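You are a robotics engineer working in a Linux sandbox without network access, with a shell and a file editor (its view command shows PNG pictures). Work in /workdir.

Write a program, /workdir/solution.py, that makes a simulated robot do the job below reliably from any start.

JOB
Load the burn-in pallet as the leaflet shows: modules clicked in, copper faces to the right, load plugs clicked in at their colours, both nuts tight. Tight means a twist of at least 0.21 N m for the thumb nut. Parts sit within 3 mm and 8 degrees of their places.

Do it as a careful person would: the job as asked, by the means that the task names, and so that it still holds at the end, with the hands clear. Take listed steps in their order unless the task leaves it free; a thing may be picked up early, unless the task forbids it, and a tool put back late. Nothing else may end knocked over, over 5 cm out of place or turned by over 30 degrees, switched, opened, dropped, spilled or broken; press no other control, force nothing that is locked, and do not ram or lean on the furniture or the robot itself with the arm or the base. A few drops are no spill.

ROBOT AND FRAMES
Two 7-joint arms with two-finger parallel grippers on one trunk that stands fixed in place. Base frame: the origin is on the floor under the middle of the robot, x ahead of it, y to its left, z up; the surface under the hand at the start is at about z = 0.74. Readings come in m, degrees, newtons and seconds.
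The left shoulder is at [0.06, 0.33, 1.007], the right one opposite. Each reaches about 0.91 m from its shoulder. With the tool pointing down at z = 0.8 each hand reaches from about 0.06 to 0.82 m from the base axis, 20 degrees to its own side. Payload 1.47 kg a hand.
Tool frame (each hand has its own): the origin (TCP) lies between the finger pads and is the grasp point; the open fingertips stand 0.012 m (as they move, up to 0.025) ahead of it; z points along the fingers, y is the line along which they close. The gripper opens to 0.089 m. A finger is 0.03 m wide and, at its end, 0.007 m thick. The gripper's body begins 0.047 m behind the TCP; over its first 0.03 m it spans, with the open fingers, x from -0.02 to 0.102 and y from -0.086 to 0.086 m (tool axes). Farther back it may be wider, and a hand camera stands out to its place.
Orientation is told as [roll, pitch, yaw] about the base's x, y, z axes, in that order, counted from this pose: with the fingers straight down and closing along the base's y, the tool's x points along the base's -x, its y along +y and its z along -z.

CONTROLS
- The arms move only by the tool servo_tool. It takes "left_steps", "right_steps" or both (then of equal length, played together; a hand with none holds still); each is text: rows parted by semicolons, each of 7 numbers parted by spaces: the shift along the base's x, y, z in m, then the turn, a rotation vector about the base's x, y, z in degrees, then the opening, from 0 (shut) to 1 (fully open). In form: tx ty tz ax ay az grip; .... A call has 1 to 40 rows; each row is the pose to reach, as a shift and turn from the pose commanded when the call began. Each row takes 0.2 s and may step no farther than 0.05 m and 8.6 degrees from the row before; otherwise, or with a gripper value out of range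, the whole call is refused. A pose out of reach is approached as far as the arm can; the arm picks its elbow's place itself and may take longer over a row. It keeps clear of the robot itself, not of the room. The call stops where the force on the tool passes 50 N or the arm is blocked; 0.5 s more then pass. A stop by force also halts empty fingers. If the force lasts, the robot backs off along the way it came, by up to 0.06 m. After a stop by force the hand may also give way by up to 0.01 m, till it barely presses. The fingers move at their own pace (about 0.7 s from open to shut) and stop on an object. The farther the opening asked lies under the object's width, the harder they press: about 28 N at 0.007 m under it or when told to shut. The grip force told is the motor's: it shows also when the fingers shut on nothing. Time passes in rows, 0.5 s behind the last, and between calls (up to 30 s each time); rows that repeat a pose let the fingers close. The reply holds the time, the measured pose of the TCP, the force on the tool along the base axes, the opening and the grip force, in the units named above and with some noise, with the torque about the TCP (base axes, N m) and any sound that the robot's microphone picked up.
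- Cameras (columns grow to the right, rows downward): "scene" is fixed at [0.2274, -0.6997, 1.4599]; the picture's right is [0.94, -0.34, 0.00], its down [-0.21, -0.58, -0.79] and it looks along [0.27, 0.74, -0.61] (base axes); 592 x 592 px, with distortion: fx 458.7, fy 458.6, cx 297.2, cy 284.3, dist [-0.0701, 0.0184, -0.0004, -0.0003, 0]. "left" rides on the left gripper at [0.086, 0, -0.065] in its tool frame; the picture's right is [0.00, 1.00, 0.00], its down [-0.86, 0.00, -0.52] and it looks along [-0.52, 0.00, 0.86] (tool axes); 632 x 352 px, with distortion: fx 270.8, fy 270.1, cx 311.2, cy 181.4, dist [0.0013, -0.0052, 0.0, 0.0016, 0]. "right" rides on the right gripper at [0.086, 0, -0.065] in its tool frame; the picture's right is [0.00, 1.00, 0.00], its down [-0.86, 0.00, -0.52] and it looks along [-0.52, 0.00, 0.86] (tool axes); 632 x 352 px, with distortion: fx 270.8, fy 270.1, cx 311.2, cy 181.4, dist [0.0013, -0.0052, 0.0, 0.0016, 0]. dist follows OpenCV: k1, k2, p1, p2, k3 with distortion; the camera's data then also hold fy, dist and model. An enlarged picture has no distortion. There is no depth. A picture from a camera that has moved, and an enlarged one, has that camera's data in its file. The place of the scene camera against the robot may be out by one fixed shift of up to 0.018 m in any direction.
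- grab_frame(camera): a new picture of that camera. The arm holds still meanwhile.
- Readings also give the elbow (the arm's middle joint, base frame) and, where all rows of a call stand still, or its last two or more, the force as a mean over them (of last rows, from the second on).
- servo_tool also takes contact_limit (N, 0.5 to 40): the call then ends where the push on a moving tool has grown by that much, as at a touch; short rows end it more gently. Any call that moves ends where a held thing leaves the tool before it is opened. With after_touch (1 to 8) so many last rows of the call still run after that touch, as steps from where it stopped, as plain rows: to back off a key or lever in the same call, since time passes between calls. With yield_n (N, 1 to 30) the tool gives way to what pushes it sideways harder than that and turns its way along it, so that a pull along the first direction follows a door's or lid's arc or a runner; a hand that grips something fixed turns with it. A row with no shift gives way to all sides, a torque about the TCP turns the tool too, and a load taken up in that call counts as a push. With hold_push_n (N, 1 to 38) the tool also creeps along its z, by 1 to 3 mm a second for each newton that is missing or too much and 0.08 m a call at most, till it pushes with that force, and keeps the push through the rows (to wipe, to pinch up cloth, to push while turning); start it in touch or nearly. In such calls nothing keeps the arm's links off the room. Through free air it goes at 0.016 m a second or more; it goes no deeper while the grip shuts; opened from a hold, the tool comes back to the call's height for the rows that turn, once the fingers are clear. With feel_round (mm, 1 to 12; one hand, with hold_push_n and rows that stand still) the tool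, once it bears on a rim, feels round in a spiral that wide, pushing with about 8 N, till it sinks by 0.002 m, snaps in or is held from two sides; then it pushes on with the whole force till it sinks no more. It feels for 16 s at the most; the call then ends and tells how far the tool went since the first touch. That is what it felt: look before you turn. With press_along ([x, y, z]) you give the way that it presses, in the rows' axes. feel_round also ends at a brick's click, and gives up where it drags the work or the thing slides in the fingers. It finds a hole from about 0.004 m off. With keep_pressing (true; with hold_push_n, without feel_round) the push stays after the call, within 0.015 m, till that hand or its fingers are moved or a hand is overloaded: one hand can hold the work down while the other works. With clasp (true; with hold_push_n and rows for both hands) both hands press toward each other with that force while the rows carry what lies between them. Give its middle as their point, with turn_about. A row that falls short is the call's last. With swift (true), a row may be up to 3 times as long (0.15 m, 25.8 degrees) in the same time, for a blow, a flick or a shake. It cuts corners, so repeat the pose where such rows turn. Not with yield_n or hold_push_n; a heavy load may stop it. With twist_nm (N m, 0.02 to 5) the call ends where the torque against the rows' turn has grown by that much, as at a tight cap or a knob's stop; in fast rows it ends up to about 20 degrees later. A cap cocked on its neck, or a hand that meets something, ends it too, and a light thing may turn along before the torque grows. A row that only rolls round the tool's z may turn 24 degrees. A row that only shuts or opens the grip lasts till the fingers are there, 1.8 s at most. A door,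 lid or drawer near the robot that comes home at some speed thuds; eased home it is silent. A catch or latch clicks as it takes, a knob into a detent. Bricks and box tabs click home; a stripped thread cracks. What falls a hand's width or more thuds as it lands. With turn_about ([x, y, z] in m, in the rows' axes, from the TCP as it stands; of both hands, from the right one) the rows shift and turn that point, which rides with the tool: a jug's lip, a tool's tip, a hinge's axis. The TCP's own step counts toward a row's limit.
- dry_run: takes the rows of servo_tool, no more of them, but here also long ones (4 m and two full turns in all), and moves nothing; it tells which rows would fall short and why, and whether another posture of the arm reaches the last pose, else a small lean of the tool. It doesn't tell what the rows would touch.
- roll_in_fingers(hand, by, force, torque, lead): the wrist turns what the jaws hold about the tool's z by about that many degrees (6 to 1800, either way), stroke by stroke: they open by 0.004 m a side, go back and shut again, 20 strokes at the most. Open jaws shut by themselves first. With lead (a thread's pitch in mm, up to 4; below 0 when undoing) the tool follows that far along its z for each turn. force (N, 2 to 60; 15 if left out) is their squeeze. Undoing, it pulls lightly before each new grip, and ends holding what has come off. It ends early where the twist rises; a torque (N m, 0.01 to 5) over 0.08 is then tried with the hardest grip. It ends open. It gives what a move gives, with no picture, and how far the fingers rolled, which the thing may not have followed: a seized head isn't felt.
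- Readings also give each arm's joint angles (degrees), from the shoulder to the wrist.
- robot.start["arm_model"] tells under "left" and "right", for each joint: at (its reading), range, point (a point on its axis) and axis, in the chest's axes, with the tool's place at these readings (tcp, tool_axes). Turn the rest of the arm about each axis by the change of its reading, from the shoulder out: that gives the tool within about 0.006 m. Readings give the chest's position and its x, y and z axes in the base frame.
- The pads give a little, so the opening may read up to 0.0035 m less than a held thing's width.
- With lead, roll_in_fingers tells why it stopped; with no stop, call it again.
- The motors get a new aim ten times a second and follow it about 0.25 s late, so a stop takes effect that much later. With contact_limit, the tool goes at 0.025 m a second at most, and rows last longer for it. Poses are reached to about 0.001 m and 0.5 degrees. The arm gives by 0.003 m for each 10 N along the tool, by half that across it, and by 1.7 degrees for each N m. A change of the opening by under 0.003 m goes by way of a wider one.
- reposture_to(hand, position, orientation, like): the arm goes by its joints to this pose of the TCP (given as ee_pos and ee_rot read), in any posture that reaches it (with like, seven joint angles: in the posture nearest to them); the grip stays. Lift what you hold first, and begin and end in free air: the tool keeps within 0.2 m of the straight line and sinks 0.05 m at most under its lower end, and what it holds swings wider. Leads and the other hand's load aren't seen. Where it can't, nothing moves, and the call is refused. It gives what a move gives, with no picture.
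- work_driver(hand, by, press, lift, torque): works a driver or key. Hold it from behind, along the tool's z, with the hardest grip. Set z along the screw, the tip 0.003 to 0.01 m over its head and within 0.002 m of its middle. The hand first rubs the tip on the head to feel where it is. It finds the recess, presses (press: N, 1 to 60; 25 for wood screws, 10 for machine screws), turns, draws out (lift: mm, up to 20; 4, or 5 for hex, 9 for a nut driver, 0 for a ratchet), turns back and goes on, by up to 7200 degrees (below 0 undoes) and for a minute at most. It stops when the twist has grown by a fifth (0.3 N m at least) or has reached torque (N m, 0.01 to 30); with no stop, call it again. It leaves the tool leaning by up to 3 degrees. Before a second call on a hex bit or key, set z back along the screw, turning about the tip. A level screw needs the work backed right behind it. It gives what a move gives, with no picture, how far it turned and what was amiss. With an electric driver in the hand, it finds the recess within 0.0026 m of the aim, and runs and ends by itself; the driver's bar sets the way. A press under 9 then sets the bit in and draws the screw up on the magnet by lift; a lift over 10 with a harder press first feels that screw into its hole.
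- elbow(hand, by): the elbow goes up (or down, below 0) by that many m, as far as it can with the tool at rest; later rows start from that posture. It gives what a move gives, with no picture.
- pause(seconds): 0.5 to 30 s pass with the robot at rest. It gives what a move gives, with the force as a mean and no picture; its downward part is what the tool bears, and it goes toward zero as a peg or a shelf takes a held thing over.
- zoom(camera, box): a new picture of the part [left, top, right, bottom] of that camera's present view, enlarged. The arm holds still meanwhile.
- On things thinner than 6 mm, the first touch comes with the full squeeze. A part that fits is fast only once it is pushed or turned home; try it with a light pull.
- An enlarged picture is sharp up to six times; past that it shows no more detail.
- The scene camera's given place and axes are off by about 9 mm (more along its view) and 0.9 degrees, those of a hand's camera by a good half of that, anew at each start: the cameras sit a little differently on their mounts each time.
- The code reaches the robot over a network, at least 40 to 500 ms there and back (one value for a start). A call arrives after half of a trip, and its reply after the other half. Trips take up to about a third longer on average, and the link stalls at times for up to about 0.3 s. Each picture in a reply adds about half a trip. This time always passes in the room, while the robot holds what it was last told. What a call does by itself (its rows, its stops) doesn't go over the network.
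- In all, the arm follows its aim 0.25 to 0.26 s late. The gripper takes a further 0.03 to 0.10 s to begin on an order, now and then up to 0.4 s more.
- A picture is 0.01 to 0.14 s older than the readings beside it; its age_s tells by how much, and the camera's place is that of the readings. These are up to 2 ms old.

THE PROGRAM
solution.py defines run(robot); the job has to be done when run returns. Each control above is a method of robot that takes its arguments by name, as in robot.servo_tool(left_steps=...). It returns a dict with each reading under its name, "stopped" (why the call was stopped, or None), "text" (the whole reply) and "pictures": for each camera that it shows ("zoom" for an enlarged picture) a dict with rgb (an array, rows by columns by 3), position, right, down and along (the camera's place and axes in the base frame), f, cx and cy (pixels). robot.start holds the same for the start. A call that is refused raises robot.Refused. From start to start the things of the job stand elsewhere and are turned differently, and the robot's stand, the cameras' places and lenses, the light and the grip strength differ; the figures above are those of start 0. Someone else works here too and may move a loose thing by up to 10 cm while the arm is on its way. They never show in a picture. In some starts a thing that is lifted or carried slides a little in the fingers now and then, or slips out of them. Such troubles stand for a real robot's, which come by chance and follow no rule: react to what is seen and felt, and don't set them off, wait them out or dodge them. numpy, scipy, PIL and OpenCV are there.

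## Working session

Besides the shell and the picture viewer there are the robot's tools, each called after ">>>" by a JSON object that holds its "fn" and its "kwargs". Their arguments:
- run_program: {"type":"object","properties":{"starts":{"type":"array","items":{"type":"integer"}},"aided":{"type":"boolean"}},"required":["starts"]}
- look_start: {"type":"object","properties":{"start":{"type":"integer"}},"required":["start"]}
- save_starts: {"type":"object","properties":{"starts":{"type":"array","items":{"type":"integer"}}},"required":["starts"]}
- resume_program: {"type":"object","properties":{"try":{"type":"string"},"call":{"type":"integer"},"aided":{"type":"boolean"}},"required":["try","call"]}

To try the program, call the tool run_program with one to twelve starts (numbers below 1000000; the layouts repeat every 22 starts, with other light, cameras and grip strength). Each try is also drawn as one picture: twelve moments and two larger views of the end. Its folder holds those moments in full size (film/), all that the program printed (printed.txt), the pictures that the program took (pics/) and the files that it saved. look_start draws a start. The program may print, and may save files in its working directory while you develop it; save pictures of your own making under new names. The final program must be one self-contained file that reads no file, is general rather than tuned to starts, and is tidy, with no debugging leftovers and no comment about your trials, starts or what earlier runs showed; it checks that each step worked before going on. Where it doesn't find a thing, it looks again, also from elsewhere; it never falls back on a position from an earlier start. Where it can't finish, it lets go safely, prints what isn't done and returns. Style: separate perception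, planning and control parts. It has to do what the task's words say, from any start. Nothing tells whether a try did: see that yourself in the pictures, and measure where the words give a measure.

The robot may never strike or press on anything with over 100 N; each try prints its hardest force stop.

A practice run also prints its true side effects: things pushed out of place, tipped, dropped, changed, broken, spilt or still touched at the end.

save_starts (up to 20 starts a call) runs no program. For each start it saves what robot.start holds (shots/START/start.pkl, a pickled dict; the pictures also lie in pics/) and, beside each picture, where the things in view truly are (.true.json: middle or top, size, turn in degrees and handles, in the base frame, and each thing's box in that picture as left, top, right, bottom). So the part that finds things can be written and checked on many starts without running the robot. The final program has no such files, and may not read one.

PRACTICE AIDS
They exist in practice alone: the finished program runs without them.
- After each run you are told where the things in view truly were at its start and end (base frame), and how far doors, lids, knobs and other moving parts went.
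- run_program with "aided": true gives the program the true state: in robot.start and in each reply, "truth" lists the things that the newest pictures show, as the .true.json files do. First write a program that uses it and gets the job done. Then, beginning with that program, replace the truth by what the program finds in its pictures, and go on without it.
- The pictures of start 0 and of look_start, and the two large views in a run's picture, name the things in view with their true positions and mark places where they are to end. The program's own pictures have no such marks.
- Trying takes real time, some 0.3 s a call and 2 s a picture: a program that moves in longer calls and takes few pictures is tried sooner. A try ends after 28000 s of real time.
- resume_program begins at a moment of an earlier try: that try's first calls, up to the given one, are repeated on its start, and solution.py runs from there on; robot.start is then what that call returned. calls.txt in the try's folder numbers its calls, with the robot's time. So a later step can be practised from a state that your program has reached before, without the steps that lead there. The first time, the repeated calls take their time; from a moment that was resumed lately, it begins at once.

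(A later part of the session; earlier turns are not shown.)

View /tmp/m.png

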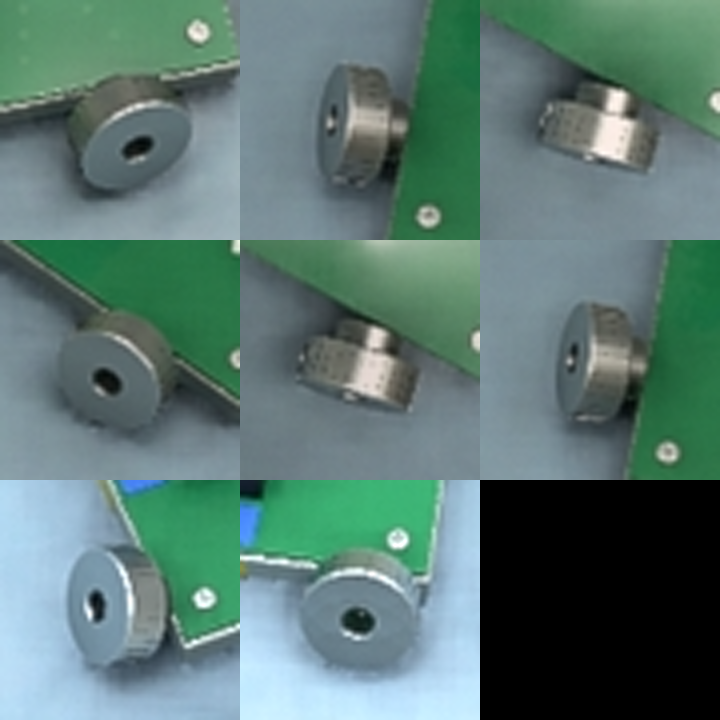

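```bash
cd /workdir; ls; ls dev; wc -l src/*; cat src/35_hunt.py
```

```text
data
dev
old
pics
runs
shots
solution.py
src
start0
__pycache__
ba.py
build.py
cal22.py
d.py
ed.py
fit_leaf.py
fit_pallet.py
fit_parts.py
h1.py
h2.py
h3.py
h4.py
h5.py
h6.py
harness.py
kintest.py
load.py
m22.pkl
maps.py
o1.py
o2.py
p1.py
p2.py
p3.py
pairs.py
q1.py
q2.py
q3.py
q4.py
q5.py
q6.py
q7.py
q8.py
r.py
shapes_dev.py
sheet.py
sheet2.py
survey_run.py
t1.py
t2.py
t3.py
t4.py
t5.py
t6.py
t7.py
u1.py
u2.py
u3.py
u4.py
u5.py
u6.py
u7.py
u8.py
v1.py
v2.py
v3.py
v4.py
v5.py
w1.py
w2.py
w3.py
w4.py
w5.py
w6.py
w7.py
xlib.py
    17 src/00_header.py
   117 src/10_geometry.py
   106 src/20_shapes.py
   159 src/21_things.py
    91 src/22_kinds.py
    33 src/23_fittings.py
   168 src/30_views.py
   124 src/32_fit.py
   205 src/34_detect.py
   133 src/35_hunt.py
   250 src/36_bench.py
    57 src/38_held.py
   109 src/40_kinematics.py
   120 src/42_grasps.py
   302 src/44_plans.py
    78 src/46_routes.py
   163 src/50_arm.py
   115 src/52_mover.py
   123 src/54_scout.py
   251 src/56_handler.py
    97 src/58_job.py
  2818 total
# =============================================================================
# Perception: finding a part that has landed in any pose
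# =============================================================================

SIGHTS = unit([point for point in grid(range(-4, 5), repeat=3) if np.abs(point).max() == 4])
QUARTER_TURNS = Rotation.create_group("O").as_matrix()
FIRST_TRIALS = 24000
EDGE_BINS = 16
SAME_PLACE = 0.03
# How far from its place an edge still counts (px), the poses kept, the changes tried on each, and their size (mm).
HUNT_ROUNDS = ((9, 400, 16, 6), (9, 300, 16, 5), (8, 200, 20, 4), (7, 160, 24, 4), (6, 140, 24, 3), (5, 120, 24, 3),
               (4, 80, 32, 2.5), (4, 60, 32, 2), (3, 50, 40, 1.5), (3, 40, 40, 1), (2, 32, 40, 1), (2, 32, 40, 0.6))


def thinned(values, count):
    return values[np.linspace(0, len(values) - 1, count).astype(int)]


@lru_cache
def aspects_of(kind):
    """What shows of a part along each line of sight: edge points, tangents, spots (about its middle) and their tones."""
    aspects = []
    for eye in kind.middle + SIGHTS * (0.2 + 2 * kind.shape.radius):
        points, tangents, _, _, faint = kind.shape.edges_from(eye)
        spots, tones = kind.shape.spots_from(eye)
        if not len(spots):
            spots, tones = kind.middle[None], kind.shape.tones[:1]
        aspects.append((thinned(points[~faint] - kind.middle, 40), thinned(tangents[~faint], 40), thinned(spots - kind.middle, 12),
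                        np.searchsorted(np.unique(kind.shape.tones), thinned(tones, 12))))
    return [np.array(column) for column in zip(*aspects)]


def distances_to(masks, shown):
    """For each pixel the distance to each of some masks; not a number where the view shows nothing."""
    distances = np.dstack([cv2.distanceTransform(np.uint8(~(mask & shown)), cv2.DIST_L2, 3) for mask in masks])
    return np.where(shown[..., None], distances, np.nan)


class Hunt:
    """Tries a great many poses of a part on some views, and improves the best of them round by round.

    The part has to lie between two reliefs: clear of the lower one, and in touch with the upper one.
    Poses are kept as arrays of rotations and middles.
    """

    def __init__(self, kind, colour, views, lower, upper, floor):
        self.kind, self.views, self.reliefs, self.floor = kind, views, (lower, upper), floor
        self.random, self.to_tones, self.to_edges = np.random.default_rng(0), [], []
        bins = np.exp(2j * np.pi * np.arange(EDGE_BINS) / EDGE_BINS)
        for view in views:
            shown, hsv = np.pad(~view.fingers[2:-2, 2:-2], 2), view.hsv
            self.to_tones.append(distances_to([has_tone(hsv, own_tone(tone, colour)) for tone in np.unique(kind.shape.tones)], shown))
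            edges, directions = view.edge_pixels, edge_directions(view.smooth)
            self.to_edges.append(distances_to([edges & (np.abs(np.angle(directions / way)) < 0.6) for way in bins], shown))

    def tinted_points(self, chart):
        """Points over a chart, clear of the known things, that have the part's colours from all sides."""
        places = chart.points().reshape(-1, 2)
        points = np.vstack([np.insert(places, 2, self.floor + height, axis=1) for height in np.arange(0.005, 0.13, 0.006)])
        lower, upper = (FINE_CHART.lookup(relief, points) + self.floor for relief in self.reliefs)
        points = points[(points[:, 2] > lower + 0.002) & (points[:, 2] < upper + 0.05)]
        distances = np.array([view.lookup(to_tones.min(axis=2), points) for view, to_tones in zip(self.views, self.to_tones)])
        return points[(distances < 1).sum(axis=0) - 2 * (distances >= 1).sum(axis=0) >= 2]

    def scores(self, R, middles, reach):
        """How near the edges and colours of each pose lie to those of the views."""
        total, turned = 0.0, R.transpose(0, 2, 1)
        for view, to_edges, to_tones in zip(self.views, self.to_edges, self.to_tones):
            sights = (np.einsum("kij,ki->kj", R, view.pose.p - middles) @ SIGHTS.T).argmax(axis=1)
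            points, tangents, spots, tones = (column[sights] for column in aspects_of(self.kind))
            points, spots = points @ turned + middles[:, None], spots @ turned + middles[:, None]
            bins = np.int32(np.round(np.angle(view.across(points, tangents @ turned)) / np.pi * EDGE_BINS)) % EDGE_BINS
            for distances in (to_edges[(*view.cells(points), bins)], to_tones[(*view.cells(spots), tones)]):
                total += np.nan_to_num(np.maximum(1 - distances / reach, 0), nan=0.5).mean(axis=1)
        return total

    def grounded(self, R, middles):
        """The middles of poses, raised or lowered until the part lies between the reliefs."""
        outline = thinned(self.kind.shape.edges[:, :3], 40) - self.kind.middle
        points = np.vstack([outline, outline[::4] / 3]) @ R.transpose(0, 2, 1) + middles[:, None]
        least, most = ((FINE_CHART.lookup(relief, points) + self.floor - points[..., 2]).max(axis=1) for relief in self.reliefs)
        return middles + np.clip(0.0, least - MM, most + MM)[:, None] * Z_AXIS

    def changed(self, R, middles, size):
        """Each pose after a random change: a shift, and a turn about the vertical, any turn, or a quarter turn."""
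        count, radii = len(R), np.linalg.norm(np.cross(self.kind.corners[:, None] - self.kind.middle, np.eye(3)), axis=2).max(axis=0)
        turns = self.random.normal(size=(count, 3)) * size / radii
        way = self.random.random(count)[:, None]
        turns = np.where(way < 0.35, R[:, 2] * self.random.normal(size=(count, 1)) * size / radii.max(), turns)
        quarters = np.where(way[..., None] > 0.85, self.random.choice(QUARTER_TURNS, count), np.eye(3))
        R = R @ Rotation.from_rotvec(turns).as_matrix() @ quarters
        return R, self.grounded(R, middles + self.random.normal(size=(count, 3)) * size * 0.7)

    def best(self, scores, middles, count):
        """The best poses, with room left for those at other places."""
        order = np.argsort(-scores)
        places = np.unique(np.round(middles[order, :2] / 0.04), axis=0, return_inverse=True)[1].ravel()
        ranks = np.zeros(len(order))
        for place in range(places.max() + 1):
            ranks[places == place] = np.arange((places == place).sum())
        return order[ranks < count / 4][:count]

    def likely_poses(self, chart):
        seeds = self.tinted_points(chart)
        if not len(seeds):
            return []
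        yaws = Rotation.from_rotvec(np.outer(self.random.uniform(0, 2 * np.pi, FIRST_TRIALS // 2), Z_AXIS)).as_matrix()
        R = np.vstack([yaws @ self.random.choice(self.kind.rests, len(yaws)), Rotation.random(len(yaws), self.random).as_matrix()])
        middles = self.grounded(R, self.random.choice(seeds, len(R)) + self.random.normal(size=(len(R), 3)) * 0.003)
        scores = self.scores(R, middles, HUNT_ROUNDS[0][0])
        for reach, count, changes, size in HUNT_ROUNDS:
            kept = self.best(scores, middles, count)
            trials = self.changed(np.repeat(R[kept], changes, axis=0), np.repeat(middles[kept], changes, axis=0), size * MM)
            trials[0][::changes], trials[1][::changes] = R[kept], middles[kept]
            scores = self.scores(*trials, reach)
            kept = scores.reshape(-1, changes).argmax(axis=1) + np.arange(0, len(scores), changes)
            R, middles, scores = trials[0][kept], trials[1][kept], scores[kept]
        return [Pose(middles[k] - R[k] @ self.kind.middle, R[k]) for k in self.best(scores, middles, 16)]


def fit_freely(kind, pose, views, covers):
    """The nearby pose, turned and shifted in any way, that best fits the pictures."""
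    spin = 0 if kind.is_round else 4
    return fit_shape(kind.shape, pose, views, slack((0.003,) * 3, (4, 4, spin), pose.R), (3, 2, 1.5, 1, 1), covers)


def best_guesses(guesses, least):
    """The things among some guesses (merit, thing) that have more than a least merit: one for each place, the best first."""
    things = []
    for merit, thing in sorted(guesses, key=lambda guess: -guess[0]):
        if merit > least and all(np.linalg.norm(thing.middle - other.middle) > SAME_PLACE for other in things):
            things.append(thing)
    return things
```

```bash
cd /workdir; cat src/30_views.py; cat src/32_fit.py
```

```text
# =============================================================================
# Perception: pictures
# =============================================================================

NOMINAL_CAMERA = Pose((0.08625, 0.0, -0.0641), [(0, -0.8558, -0.5173), (1, 0, 0), (0, -0.5173, 0.8558)])
BENCH_TINT = np.array([0.84, 1.0, 1.14])
WEAK_EDGE = 3.0

# Ranges of hue (degrees), saturation, and brightness against the picture's median.
TONES = {
    "black": ((-20, 340), (0.0, 1.0), (0.0, 0.38)),
    "dull": ((-20, 340), (0.0, 0.45), (0.0, 0.75)),
    "white": ((-20, 340), (0.0, 0.13), (0.8, 9.0)),
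    "grey": ((-20, 340), (0.0, 0.17), (0.35, 9.0)),
    "bench": ((180, 235), (0.12, 0.42), (0.4, 9.0)),
    "copper": ((8, 40), (0.3, 1.0), (0.2, 2.2)),
    "green": ((115, 175), (0.35, 1.0), (0.25, 9.0)),
    "blue": ((205, 240), (0.48, 1.0), (0.15, 9.0)),
    "red": ((-20, 10), (0.35, 1.0), (0.18, 9.0)),
    "orange": ((10, 35), (0.4, 1.0), (0.22, 9.0)),
    "yellow": ((35, 70), (0.4, 1.0), (0.22, 9.0)),
}
MIXED_TONES = {"plug": (*COLOURS, "grey"), "metal": ("grey", "black", "dull")}


def own_tone(tone, colour):
    """The tone of a spot on a part, where the colour of a plug may be known."""
    return tone if tone != "plug" or not colour else "grey" if colour == "white" else colour


def has_tone(hsv, tone):
    if tone in MIXED_TONES:
        return np.any([has_tone(hsv, part) for part in MIXED_TONES[tone]], axis=0)
    low, high = np.transpose(TONES[tone])
    return ((hsv >= low) & (hsv <= high)).all(axis=-1)


def edge_directions(image):
    """The direction across edges, from rows toward columns, as complex numbers of twice the angle; near 1 at clear edges."""
    down, across = cv2.Sobel(image, -1, 0, 1, scale=1 / 8), cv2.Sobel(image, -1, 1, 0, scale=1 / 8)
    dd, aa, da = (cv2.transform(product, np.ones((1, 3))) for product in (down * down, across * across, down * across))
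    return (dd - aa + 2j * da) / (dd + aa + 3 * (2 * WEAK_EDGE) ** 2)


@dataclass
class Camera:
    """What has been learned about a hand's camera: its mount, its arm's offset, its colour cast."""
    mount: Pose = field(default_factory=Pose)
    shift: np.ndarray = field(default_factory=lambda: np.zeros(3))
    gains: np.ndarray = field(default_factory=lambda: np.ones(3))


class View:
    """One undistorted picture from a hand's camera."""

    def __init__(self, picture, camera, width):
        self.rgb, self.camera, self.width = picture["rgb"], camera, width
        self.f, self.centre = picture["f"], np.array([picture["cx"], picture["cy"]])
        self.size = np.array(self.rgb.shape[1::-1])
        u, _, v = np.linalg.svd(np.column_stack([picture[axis] for axis in ("right", "down", "along")]))
        self.told = Pose(picture["position"], u @ v)

    @property
    def pose(self):
        return self.told.shifted(self.camera.shift) * self.camera.mount

    @property
    def tool(self):
        return self.told.shifted(self.camera.shift) * NOMINAL_CAMERA.inverse()

    @cached_property
    def level(self):
        return max(np.median(self.rgb[..., 1][self.clear]), 1.0)

    def project(self, points):
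        """Pixels and depths of points."""
        local = self.pose.inverse()(points)
        depth = np.maximum(local[..., 2], 1e-3)
        return self.centre + self.f * local[..., :2] / depth[..., None], depth

    def lift(self, pixels, height):
        """The points at a height that pixels show."""
        rays = np.insert((pixels - self.centre) / self.f, 2, 1.0, axis=-1) @ self.pose.R.T
        return self.pose.p + rays * ((height - self.pose.p[2]) / np.minimum(rays[..., 2:], -0.05))

    def sees(self, points, covers=()):
        """Which points lie in the picture, hidden neither by the fingers nor by the covers (pose, boxes)."""
        pixels, _ = self.project(points)
        seen = ((pixels > 3) & (pixels < self.size - 4)).all(axis=1)
        for pose, boxes in ((self.tool, finger_boxes(self.width)), *covers):
            inverse = pose.inverse()
            seen[seen] = ~hidden_by_boxes(inverse(points[seen]), inverse(self.pose.p), boxes)
        return seen

    def sample(self, image, pixels):
        return cv2.remap(image, np.float32(pixels), None, cv2.INTER_LINEAR, borderMode=cv2.BORDER_REPLICATE)

    def balanced(self, rgb):
        """Colours of this picture as hue, saturation and brightness, free of cast and exposure."""
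        gains = self.camera.gains
        hsv = cv2.cvtColor(np.float32(np.minimum(rgb * gains, 255 * gains.min()) / self.level), cv2.COLOR_RGB2HSV)
        hsv[..., 0] = (hsv[..., 0] + 20) % 360 - 20
        return hsv

    @property
    def smooth(self):
        return cv2.GaussianBlur(np.float32(self.rgb), None, 0.7)

    @property
    def hsv(self):
        return self.balanced(cv2.GaussianBlur(self.rgb, None, 1.0))

    @property
    def edge_pixels(self):
        return cv2.Canny(np.uint8(self.smooth), 20, 40, L2gradient=True) > 0

    def cells(self, points):
        """The rows and columns where points show; beyond the picture, those of its border."""
        columns, rows = np.moveaxis(np.int32(np.clip(self.project(points)[0] + 0.5, 0, self.size - 1)), -1, 0)
        return rows, columns

    def lookup(self, values, points):
        return values[self.cells(points)]

    def across(self, points, tangents):
        """The direction across edges through some points, from rows toward columns, as complex numbers."""
        normals = np.cross(tangents, points - self.pose.p) @ self.pose.R[:, :2]
        return normals[..., 1] + 1j * normals[..., 0] + 1e-9

    def edge_agreement(self, directions, points, tangents):
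        """How well an image of edge directions agrees with edges through some points, from -1 to 1."""
        across = self.across(points, tangents)
        return (self.lookup(directions, points) * across.conj() / across).real

    def colours_at(self, points):
        return self.balanced(self.sample(self.rgb, self.project(points)[0][None]))[0]

    def outline(self, corners):
        """A mask of the convex hull of some points."""
        hull = cv2.convexHull(np.int32(np.clip(self.project(corners)[0], -9999, 9999)))
        return cv2.fillConvexPoly(np.zeros(self.rgb.shape[:2], np.uint8), hull, 1) > 0

    @property
    def fingers(self):
        return np.any([self.outline(self.tool(corners_of(low - 0.002, high + 0.002))) for low, high in finger_boxes(self.width)], axis=0)

    @cached_property
    def clear(self):
        """A mask of the pixels that look down past the fingers."""
        across, down = ((np.arange(count) - centre) / self.f for count, centre in zip(self.size, self.centre))
        rise = self.pose.R[2]
        return (rise[0] * across + rise[1] * down[:, None] + rise[2] < -0.2) & ~self.fingers


def balance_white(views):
    """Learn a camera's colour cast from pictures that show mostly bench."""
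    pixels = np.vstack([view.rgb[view.clear][::17] for view in views]) + 1.0
    tints = pixels / pixels[:, 1:2]
    tint = np.median(tints, axis=0)
    for _ in range(3):
        tint = np.median(tints[np.abs(tints - tint).max(axis=1) < 0.06], axis=0)
    views[0].camera.gains = BENCH_TINT / tint


def viewing_pose(target, distance, yaw, tilt, rise=0.0):
    """The tool pose from which the camera sees a point in the middle of its picture, or higher by a slope."""
    camera = Pose(R=tool_rotation(yaw, tilt)) * NOMINAL_CAMERA
    return Pose(target - camera(distance * unit((0, -rise, 1))), tool_rotation(yaw, tilt))
# =============================================================================
# Perception: fitting shapes to edges
# =============================================================================

EDGE_STEP = 0.5
GAMMA = 1.8


def slack(shift, degrees, axes=np.eye(3)):
    """How far a pose may be off along and about three axes, as six twists."""
    return np.diag(np.hstack([shift, np.radians(degrees)])) @ np.kron(np.eye(2), axes.T)


class EdgeScan:
    """The edges that a picture shows on short lines across the edges of a shape.

    Each row belongs to one visible point of the shape: where on its line edges peak (offsets, m) and
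    how clearly (weights), and how the point moves along the line with a twist of shape or camera.
    """

    def __init__(self, shape, pose, view, reach, covers):
        camera = view.pose
        points, tangents, across, contrast, faint = shape.edges_from(pose.inverse()(camera.p))
        seen = view.sees(pose(points), covers)
        self.count = seen.sum()
        if not self.count:
            return
        points, self.faint = pose(points[seen]), faint[seen]
        normals = unit(np.cross(tangents[seen] @ pose.R.T, points - camera.p))
        normals *= np.where(dot(normals, across[seen] @ pose.R.T) < 0, -1.0, 1.0)[:, None]
        self.motion = np.hstack([normals, np.cross(points - pose.p, normals),
                                 -normals @ camera.R, -np.cross(points - camera.p, normals) @ camera.R])
        pixels, depth = view.project(points)
        in_picture = normals @ camera.R[:, :2]
        self.pixel = depth / view.f * np.linalg.norm(in_picture, axis=1)
        self.noise = np.hypot(0.6 * self.pixel, 0.4 * MM)
        self.reach = np.maximum(reach, 1.6 * self.pixel)
        self._find_peaks(view, pixels, unit(in_picture), contrast[seen, None])

    def _find_peaks(self, view, pixels, normals, contrast):
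        half = int(np.median(self.reach / self.pixel) / EDGE_STEP) + 6
        steps = EDGE_STEP * np.arange(-half, half + 1)
        lines, sideways = pixels[:, None] + steps[:, None] * normals[:, None], normals[:, None, ::-1] * (-1, 1)
        profile = sum(np.float32(view.sample(view.rgb, lines + k * sideways)) for k in (-1, 0, 1)) / 3
        slopes = ndimage.gaussian_filter1d([profile ** GAMMA, profile], 0.8 / EDGE_STEP, axis=2, order=1) / EDGE_STEP
        light, clearness = np.where(contrast != 0, np.maximum(contrast * slopes.mean(axis=3), 0), np.sqrt(dot(slopes, slopes) / 3))
        before, here, after, clearness = light[:, :-2], light[:, 1:-1], light[:, 2:], clearness[:, 1:-1]
        between = np.clip(0.5 * (before - after) / np.minimum(before - 2 * here + after, -1e-6), -1, 1)
        self.offsets = (steps[1:-1] + EDGE_STEP * between) * self.pixel[:, None]
        self.weights = ((here > before) & (here >= after)) * clearness ** 2 / (clearness ** 2 + WEAK_EDGE ** 2)

    def nearest(self, spread):
        """For each point the offset and weight of the clearest edge, allowing for its distance."""
        merit = self.weights * np.exp(-0.5 * (self.offsets / spread[:, None]) ** 2)
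        best = (np.arange(self.count), merit.argmax(axis=1))
        return self.offsets[best], self.weights[best], merit[best]

    def votes(self, twists):
        """How many points would lie on an edge after each twist of the shape."""
        spread = self.noise / self.pixel / EDGE_STEP
        field = ndimage.gaussian_filter1d(self.weights, np.median(spread), axis=1) * np.median(spread)
        steps = (self.motion[:, :6] / (self.pixel[:, None] * EDGE_STEP)) @ twists.T + field.shape[1] / 2
        return np.take_along_axis(field, np.clip(steps.astype(int), 0, field.shape[1] - 1), axis=1).sum(axis=0)


def scan_edges(shape, pose, views, reach, covers):
    return [scan for scan in (EdgeScan(shape, pose, view, reach, covers) for view in views) if scan.count]


def search_shape(shape, pose, views, freedom, covers=(), count=1):
    """Try every pose within a freedom of up to three ways, in steps of about 1 mm; returns the best few peaks."""
    ways = freedom[freedom.any(axis=1)]
    travel = np.linalg.norm(ways[:, :3], axis=1) + np.linalg.norm(ways[:, 3:], axis=1) * shape.radius
    ticks = [np.linspace(-1, 1, 2 * min(int(t / MM), 10) + 3) for t in travel]
    shares = np.stack(np.meshgrid(*ticks, indexing="ij"), axis=-1).reshape(-1, len(ticks))
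    scans = scan_edges(shape, pose, views, np.linalg.norm(travel), covers)
    votes = (1e-3 + sum(scan.votes(shares @ ways) for scan in scans)) * (1 - 0.02 * dot(shares, shares))
    highest = ndimage.maximum_filter(votes.reshape([len(tick) for tick in ticks]), 3).ravel()
    peaks = np.flatnonzero((votes == highest) & (votes > 0.8 * votes.max()))
    return [pose.nudged(shares[peak] @ ways) for peak in peaks[np.argsort(-votes[peaks])[:count]]]


def fit_shape(shape, pose, views, freedom, reaches=(2, 1.5, 1), covers=(), mount_freedom=None):
    """Move a shape until its edges lie on those of the pictures, looking less far (mm) at each pass.

    With a mount freedom, the mount of the views' camera is corrected as well.
    """
    twists = np.zeros((12, 12))
    twists[:6, :6], twists[6:, 6:] = freedom, 0 if mount_freedom is None else mount_freedom
    moved = np.zeros(12)
    for reach in np.array(reaches) * MM:
        scans = scan_edges(shape, pose, views, reach, covers)
        if not scans:
            break
        error, weight, _ = np.hstack([scan.nearest(0.7 * scan.reach) for scan in scans])
        noise, scale = np.hstack([(scan.noise, 0.3 * scan.reach) for scan in scans])
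        jacobian, step = np.vstack([scan.motion for scan in scans]) @ twists.T, np.zeros(12)
        for _ in range(6):
            weighted = jacobian.T * (weight / noise ** 2 / (1 + ((error - jacobian @ step) / scale) ** 2))
            step = np.linalg.solve(weighted @ jacobian + np.eye(12), weighted @ error - moved)
        moved += step
        pose = pose.nudged((step @ twists)[:6])
        if mount_freedom is not None:
            views[0].camera.mount = views[0].camera.mount * Pose().nudged((step @ twists)[6:])
    return pose


def edge_support(shape, pose, views, covers=()):
    """The share of a shape's visible edges that the pictures bear out."""
    hits = [scan.nearest(scan.noise)[2][~scan.faint] for scan in scan_edges(shape, pose, views, 1.0 * MM, covers)]
    return sum(map(np.sum, hits)) / max(sum(map(len, hits)), 20)


def tone_support(shape, pose, views, covers=(), colour=""):
    """The share of a shape's visible spots that have their colour."""
    good, total = 1.0, 1.0
    for view in views:
        points, tones = shape.spots_from(pose.inverse()(view.pose.p))
        seen = view.sees(pose(points), covers)
        if seen.any():
            hsv, tones = view.colours_at(pose(points[seen])), tones[seen]
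            good += sum(has_tone(hsv[tones == tone], own_tone(tone, colour)).sum() for tone in set(tones))
            total += seen.sum()
    return good / total
```

```bash
cd /workdir; cat src/36_bench.py; cat src/22_kinds.py
```

```text
# =============================================================================
# Perception: the state of the bench
# =============================================================================

ROUGH_FLOOR = 0.74
CHART, FINE_CHART = Chart(*AREA, 0.002), Chart(*AREA, 0.001)
CLUTTER_LEVELS = np.arange(0.0, 0.081, 0.01)
LEAFLET_SLOPE, LEAFLET_TOP, LEAFLET_SKEW = 1.74, 0.27, 0.035
DOUBTFUL, PALLET_IN_PLACE = 0.35, 0.5
FLAT_BONUS, FOREIGN_PENALTY, MISS_PENALTY = 0.12, 0.18, 0.04


class Bench:
    """Where the known things are, and how high everything else stands above the bench."""

    def __init__(self, pallet, sockets):
        self.floor, self.sockets = pallet.p[2], sockets
        self.pallet = Thing(PALLET, pallet)
        self.things = [self.pallet]
        self.surface, self.foreign = np.zeros((2, *CHART.shape), bool)
        self.leaflets, self.clutter = np.zeros((2, *CHART.shape), np.float32)
        self.failed_reaches, self.misses = [], []

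    def of_kind(self, kind):
        return [thing for thing in self.things if thing.kind is kind]

    def loose(self, kind, colour=""):
        return [thing for thing in self.of_kind(kind) if thing.holder is not self.pallet and thing.colour == colour]

    def seated(self, *kinds):
        return [thing for thing in self.things if thing.kind in kinds and thing.holder is self.pallet]

    def empty_seats(self, kind):
        taken = [self.pallet.pose.inverse()(thing.middle)[0] / MM for thing in self.seated(kind)]
        return [x for x in FITTINGS[kind].xs if all(abs(x - other) > 10 for other in taken)]

    def lacking(self, kind):
        """One entry for each thing of a kind that is not known: its colour, if it has one."""
        if kind is PLUG:
            return [colour for colour in COLOURS if all(thing.colour != colour for thing in self.things)]
        return [""] * (PARTS.get(kind, 1) - len(self.of_kind(kind)))

    def has_room_for(self, thing, rivals):
        return thing.colour in self.lacking(thing.kind) and not any(map(thing.overlaps, rivals))

    def is_in_seat(self, thing):
        kind, fitting, pose = thing.kind, FITTINGS[thing.kind], self.pallet.pose.inverse() * thing.pose
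        offsets = [pose(kind.middle) - fitting.seat(x)(kind.middle) for x in self.empty_seats(kind)]
        near = any(np.hypot(x, y) < 0.003 and -0.003 - fitting.thread * MM < z < 0.0025 for x, y, z in offsets)
        return near and min(twin.gap(Pose())[1] for twin in kind.twin_poses(pose)) < 9

    def put(self, thing, pose):
        """Note a thing's new pose, and that of all it holds."""
        for held in self.things:
            if held.holder is thing:
                held.pose = pose * thing.pose.inverse() * held.pose
        thing.pose = pose

    def forget(self, thing):
        self.things = [other for other in self.things if thing not in (other, other.holder)]

    @cached_property
    def leaflet_covers(self):
        """Steps of boxes that lie inside the leaflets."""
        boxes = []
        for level in np.arange(0.02, LEAFLET_TOP, 0.02):
            for row, column, rows, columns, _ in cv2.connectedComponentsWithStats(np.uint8(self.leaflets.T >= level))[2][1:]:
                low, high = CHART.places([(row, column), (row + rows, column + columns)])
                boxes.append(((low[0] + LEAFLET_SKEW / 2, low[1], self.floor), (*high, self.floor + level)))
        return [(Pose(), np.array(boxes))]

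    def covers(self, thing):
        """What may hide a thing from a camera."""
        near = [other for other in self.things if other is not thing
                and np.linalg.norm(other.middle - thing.middle) < 0.06 + other.kind.shape.radius + thing.kind.shape.radius]
        return [(other.pose, other.kind.shape.solids) for other in near] + self.leaflet_covers

    def views_of(self, point, views, count=4):
        return views_of(point, views, count, self.leaflet_covers)

    def likeness(self, thing, views):
        """How well the edges and colours in the views bear a thing out."""
        shape, covers = thing.kind.shape, self.covers(thing)
        match = edge_support(shape, thing.pose, views, covers) * tone_support(shape, thing.pose, views, covers, thing.colour)
        return match * min(0.5 + 0.25 * len(views_of(thing.middle, views, 2)), 1.0)

    def relief(self, margin, without=(), clutter=True):
        """The height above the bench of whatever stands at each cell of the fine chart, grown by a margin."""
        pieces = [thing.pose(piece) for thing in self.things if thing not in without for piece in thing.kind.pieces]
        heights = np.zeros(FINE_CHART.shape, np.float32)
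        for corners in sorted(pieces, key=lambda corners: corners[:, 2].max()):
            FINE_CHART.draw(heights, corners, corners[:, 2].max() - self.floor + margin, margin)
        rest = cv2.dilate(np.maximum(self.leaflets, self.clutter * clutter), disc(margin / CHART.cell))
        return np.maximum(heights, cv2.resize(rest + margin * (rest > 0), FINE_CHART.shape[::-1]))

    def free_spots(self, without):
        """For each cell of the chart, how far the bare bench reaches around it."""
        bare = self.surface & (self.relief(0.0, without)[::2, ::2] == 0)
        return cv2.distanceTransform(np.uint8(bare), cv2.DIST_L2, 5) * CHART.cell

    def map_surface(self, views):
        """Find how far the bench reaches, and the leaflets that lean on it."""
        bare = np.any([CHART.marked(view, has_tone(view.hsv, "bench") & view.clear, self.floor) for view in views], axis=0)
        rows, columns = (np.flatnonzero(bare.sum(axis=axis) * CHART.cell > 0.25) for axis in (1, 0))
        self.surface[rows[0]:rows[-1], columns[0]:columns[-1]] = True
        white = sum(np.int32(CHART.marked(view, has_tone(view.hsv, "white") & view.clear, self.floor)) for view in views)
        seen = sum(np.int32(CHART.marked(view, view.clear, self.floor)) for view in views)
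        paper = np.uint8((2 * white >= seen) & (seen > 0) & self.surface & ~bare & (self.relief(0.0)[::2, ::2] == 0))
        for outline in cv2.findContours(cv2.morphologyEx(paper, cv2.MORPH_OPEN, disc(1)), cv2.RETR_EXTERNAL, 1)[0]:
            if min(cv2.minAreaRect(outline)[1]) * CHART.cell > 0.04 and outline[:, 0, 1].max() > rows[-1] - 10:
                card = cv2.fillConvexPoly(np.zeros(CHART.shape, np.uint8), cv2.convexHull(outline), 1)
                card[outline[:, 0, 1].min() + int(LEAFLET_SKEW / CHART.cell):] = 0
                behind_foot = np.cumsum(np.maximum.accumulate(card, axis=0), axis=0, dtype=np.float32) * CHART.cell
                self.leaflets = np.maximum(self.leaflets, np.minimum(LEAFLET_SLOPE * behind_foot, LEAFLET_TOP))

    def unexplained(self, view, relief):
        """The pixels of a view that show neither the bare bench nor anything in a relief."""
        pixels = np.dstack(np.meshgrid(*(np.arange(2, count, 4) for count in view.size)))
        known = ~CHART.lookup(self.surface, view.lift(pixels, self.floor))
        for height in np.arange(0.002, min(LEAFLET_TOP, view.pose.p[2] - self.floor), 0.006):
            known |= FINE_CHART.lookup(relief, view.lift(pixels, self.floor + height)) > height
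        known = cv2.resize(np.uint8(known), tuple(view.size), interpolation=cv2.INTER_NEAREST) > 0
        return view.clear & ~known & ~has_tone(view.hsv, "bench")

    def map_clutter(self, views):
        """Carve out the things that belong to no known kind, where the views show the bench."""
        relief = self.relief(0.005, clutter=False)
        masks = [(view, has_tone(view.hsv, "bench") & view.clear, self.unexplained(view, relief)) for view in views]
        standing = np.any([CHART.marked(view, odd, self.floor) for view, _, odd in masks], axis=0)
        heights = np.zeros(CHART.shape, np.float32)
        for level in CLUTTER_LEVELS:
            standing &= ~np.any([CHART.marked(view, bare, self.floor + level) for view, bare, _ in masks], axis=0)
            standing = cv2.morphologyEx(np.uint8(standing), cv2.MORPH_OPEN, disc(1)) > 0
            heights[standing] = level + CLUTTER_LEVELS[1]
        seen = sum(np.int32(CHART.marked(view, view.clear, self.floor)) for view in views)
        self.clutter = np.where(seen >= 2, heights, np.maximum(heights, self.clutter))

    def map_foreign(self):
        """Note where a part of the job is unlikely to land: off the bench, on a leaflet, or among the clutter as it is now."""
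        inside = ndimage.binary_erosion(self.surface, iterations=5)
        self.foreign = ~inside | (self.leaflets + cv2.dilate(self.clutter, disc(0.04 / CHART.cell)) > 0)

    def unknown_spots(self, reach):
        """Points round which all the clutter lies, the highest share of it first."""
        left, spots = np.float32(self.clutter > 0), []
        while left.sum() * CHART.cell ** 2 > 2e-4:
            share = cv2.blur(left, (int(reach / CHART.cell),) * 2) * left
            spots.append(np.array([*CHART.places(np.unravel_index(share.argmax(), share.shape)), self.floor]))
            left[np.linalg.norm(CHART.points() - spots[-1][:2], axis=2) < reach] = 0.0
        return spots

    def shows(self, thing, views):
        """Whether the views show a thing where it is believed to be."""
        return refit(thing.kind, thing.pose, views, self.covers(thing), 0.002, 2.0)[1] > DOUBTFUL

    def confirm(self, thing, views, shift=0.004, degrees=4.0):
        """Refit a thing to the views; False if they show that it is no longer there."""
        pose, match = refit(thing.kind, thing.pose, views, self.covers(thing), shift, degrees)
        if match > DOUBTFUL:
            self.put(thing, right_way_round(thing.kind, pose, views, self.covers(thing)))
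        return match > DOUBTFUL

    def follow_pallet(self, views):
        """Refit the pallet, as far as the views show it; False if they show that it has gone."""
        pallet, covers = self.pallet, self.covers(self.pallet)
        if sum(scan.count for scan in scan_edges(PALLET.shape, pallet.pose, views, MM, covers)) < 60:
            return True
        pose = fit_shape(PALLET.shape, pallet.pose, views, slack((0.001, 0.001, 0), (0, 0, 0.2)), covers=covers)
        if edge_support(PALLET.shape, pose, views, covers) < PALLET_IN_PLACE:
            return self.confirm(pallet, views, 0.01, 4.0)
        self.put(pallet, pose)
        return True

    def find_pallet(self, views):
        """Find the pallet after it has been moved; False if the views do not show it."""
        before = self.pallet.pose
        self.put(self.pallet, min(guess_pallet(views, self.floor), key=lambda pose: pose.gap(before)[1]))
        if not self.confirm(self.pallet, views, 0.016, 4.0):
            self.put(self.pallet, before)
            return False
        return True

    def update(self, views, low, high):
        """Bring a part of the bench up to date, as far as things lie as usual."""
        for thing in list(self.things):
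            near = self.views_of(thing.middle, views)
            inside = ((thing.middle[:2] > low) & (thing.middle[:2] < high)).all()
            if inside and len(near) > 1 and self.pallet not in (thing, thing.holder) and not self.confirm(thing, near):
                self.forget(thing)
        self.search(views, low, high, caution=0.15)
        self.map_clutter(views)

    def search(self, views, low=AREA[0], high=AREA[1], caution=0.0):
        """Look for the missing things that lie as usual in a part of the bench."""
        chart = Chart(np.maximum(low, AREA[0]), np.minimum(high, AREA[1]), CHART.cell)
        points = chart.points()
        allowed = CHART.lookup(self.surface, points) & (FINE_CHART.lookup(self.relief(0.0, clutter=False), points) == 0)
        found = [(match, Thing(kind, pose)) for kind in (RACK, *PARTS) if self.lacking(kind) for pose, match
                 in detect(kind, views, chart, self.floor, allowed, len(self.lacking(kind)), self.leaflet_covers)]
        self.add(found, views, caution)
        self.add(self.racked_plugs(views), views, caution)

    def racked_plugs(self, views):
        for rack, y in grid(self.of_kind(RACK), RACK_Y):
            plug = Thing(PLUG, rack.pose * Pose(np.array([0, y, RACK_TOP]) * MM), holder=rack)
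            plug.pose, match = settle_on_edges(PLUG, plug.pose, self.views_of(plug.middle, views), self.covers(plug), shift=0.002)
            yield match, plug

    def add(self, found, views, caution):
        """Take in the likeliest of the things found, as far as they are missing and leave each other room."""
        for _, thing in sorted(found, key=lambda entry: -entry[0]):
            near = self.views_of(thing.middle, views)
            thing.pose = right_way_round(thing.kind, thing.pose, near, self.covers(thing))
            if thing.kind is PLUG:
                thing.colour = plug_colour(thing.pose, near, self.covers(thing))
            rivals = [other for other in self.things if other is not thing.holder]
            if self.has_room_for(thing, rivals) and self.likeness(thing, near) > thing.kind.sure + caution:
                self.things.append(thing)

    def merit(self, guess, views):
        """The likeness of a guess, less what speaks against its place."""
        misses = sum(np.linalg.norm(guess.middle - miss) < SAME_PLACE for miss in self.misses)
        return self.likeness(guess, views) - FOREIGN_PENALTY * CHART.lookup(self.foreign, guess.middle) - MISS_PENALTY * misses

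    def hunt(self, kind, colour, views, point, reach):
        """Guesses at a missing part near a point, however it lies, each with its merit."""
        reliefs = cv2.erode(self.relief(0.0, clutter=False), disc(3)), self.relief(0.004)
        poses = Hunt(kind, colour, views, *reliefs, self.floor).likely_poses(Chart(point - reach, point + reach, 0.004))
        seats = [self.pallet.pose * FITTINGS[kind].seat(x) for x in self.empty_seats(kind)]
        poses += [seat.raised(level * MM) for seat in seats if np.abs(seat.p - point)[:2].max() < reach
                  for level in np.arange(-FITTINGS[kind].thread, 11, 4)]
        tilted = [Thing(kind, fit_freely(kind, pose, views, self.covers(Thing(kind, pose))), colour) for pose in poses]
        flat = [Thing(kind, settle_on_edges(kind, pose, views, self.covers(thing), 0.003, 4.0)[0], colour)
                for thing in tilted if (pose := kind.laid_flat(thing.pose, self.floor))]
        return [(self.merit(thing, views) + FLAT_BONUS * (thing in flat), thing)
                for thing in tilted + flat if self.has_room_for(thing, self.of_kind(kind))]

    def hunt_everywhere(self, kind, colour, views, reach=0.1):
        """Guesses at a missing part from all over the bench, each with its merit."""
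        tiles = Chart(*AREA, 2 * reach).points().reshape(-1, 2) + reach
        tiles = [np.array([*tile, self.floor]) for tile in tiles if CHART.lookup(self.surface, tile + corners_of((-reach,) * 2, (reach,) * 2)).any()]
        return [guess for tile in tiles if len(self.views_of(tile, views)) > 1
                for guess in self.hunt(kind, colour, self.views_of(tile, views), tile, reach)]

    def take_in(self, thing, views):
        """Note a part that a hunt has found. One that lies in a seat counts as loaded, unless it has to lock there."""
        if not FITTINGS[thing.kind].locks and self.is_in_seat(thing):
            thing.holder = self.pallet
        self.things.append(thing)
        self.map_clutter(views)
HALF_TURN = turn(Z_AXIS, 180)
UPRIGHT, INVERTED = np.eye(3), turn(Y_AXIS, 180)
X_UP, X_DOWN, Y_UP, Y_DOWN = turn(Y_AXIS, -90), turn(Y_AXIS, 90), turn(X_AXIS, 90), turn(X_AXIS, -90)


@dataclass(eq=False)
class Kind:
    """A kind of thing: its looks, its box in mm, the ways it can lie (the usual one first), the turns
    about its middle that leave it as it is, and the likeness from which it counts as found."""
    name: str
    shape: Shape
    low: tuple
    high: tuple
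    rests: tuple = (UPRIGHT,)
    twins: tuple = (UPRIGHT, HALF_TURN)
    is_round: bool = False
    sure: float = 0.5

    @cached_property
    def corners(self):
        if self.is_round:
            return np.vstack([ring(16) * self.high[0] + z * Z_AXIS for z in (self.low[2], self.high[2])]) * MM
        return corners_of(self.low, self.high) * MM

    @cached_property
    def middle(self):
        return self.corners.mean(axis=0)

    @cached_property
    def pieces(self):
        """The corners of convex pieces that together hold the thing."""
        if self is not PALLET:
            return [self.corners]
        studs = [np.vstack([ring(8) * 4 + (x, ROW_Y, z) for z in (0, STUD_TOP)]) * MM for x in STUD_X]
        floors = [corners_of((x - 14, ROW_Y - 49, 0), (x + 14, ROW_Y + 49, 18)) * MM for x in SLOT_X]
        return studs + floors + [corners_of(*box) for box in self.shape.solids]

    def resting(self, rest, x, y, floor, yaw):
        """Its pose when it lies on a floor with its middle over a point."""
        R = turn(Z_AXIS, yaw) @ rest
        return Pose((x, y, floor) - (R @ self.middle) * (1, 1, 0) - (self.corners @ R[2]).min() * Z_AXIS, R)

    def laid_flat(self, pose, floor):
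        """The pose of rest on a floor that a pose comes near to, or None."""
        x, y, z = pose(self.middle)
        for twin, rest in grid(self.twin_poses(pose), self.rests):
            if twin.R[2] @ rest[2] > 0.985:
                flat = self.resting(rest, x, y, floor, Pose(R=twin.R @ rest.T).yaw)
                return flat if abs(flat(self.middle)[2] - z) < 0.005 else None
        return None

    def twin_poses(self, pose):
        """All the poses that look like this one."""
        spins = [turn(Z_AXIS, spin) for spin in range(0, 360, 15 if self.is_round else 360)]
        return [pose * Pose().turned(spin @ twin, self.middle) for twin in self.twins for spin in spins]


PALLET = Kind("pallet", pallet_shape(), (-170, -85, 0), (170, 85, BOARD_TOP), twins=(UPRIGHT,))
RACK = Kind("rack", rack_shape(), (-20, -92, 0), (20, 92, RACK_TOP))
MODULE = Kind("power module", module_shape(), (-10, -45, 0), (10, 45, 42),
              (UPRIGHT, X_UP, X_DOWN, INVERTED, Y_UP, Y_DOWN), twins=(UPRIGHT,))
SINK = Kind("heat sink", sink_shape(), (-19, -20.4, 0), (19, 20.4, 54), (UPRIGHT, X_UP, Y_UP, INVERTED))
PLUG = Kind("load plug", plug_shape(), (-16, -8, -14), (16, 8, 28), (Y_UP, X_UP, INVERTED))
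SLEEVE = Kind("sleeve", sleeve_shape(), (-11, -11, 0), (11, 11, 66), (UPRIGHT, X_UP), (UPRIGHT, INVERTED), True, 0.68)
BAR = Kind("locking bar", bar_shape(), (-165, -14, 0), (165, 14, 12), (UPRIGHT, Y_UP), (UPRIGHT, HALF_TURN, INVERTED, INVERTED @ HALF_TURN))
NUT = Kind("thumb nut", nut_shape(), (-15, -15, 0), (15, 15, 18), (UPRIGHT, INVERTED, X_UP), (UPRIGHT,), True)
PARTS = {MODULE: 5, SINK: 5, PLUG: 5, SLEEVE: 2, BAR: 1, NUT: 2}


@dataclass(eq=False)
class Thing:
    """A thing on the bench. Its holder is the pallet or rack that it sits in."""
    kind: Kind
    pose: Pose
    colour: str = ""
    holder: "Thing" = None

    def __str__(self):
        return f"{self.colour} {self.kind.name}".strip()

    @property
    def middle(self):
        return self.pose(self.kind.middle)

    def overlaps(self, other):
        for a, b in ((self, other), (other, self)):
            core = b.pose.inverse()(a.pose(a.kind.middle + np.linspace(0, 0.8, 5)[:, None, None]
                                           * (a.kind.corners - a.kind.middle))) / MM
            if ((core > b.kind.low) & (core < b.kind.high)).all(axis=-1).any():
                return True
        return False
```

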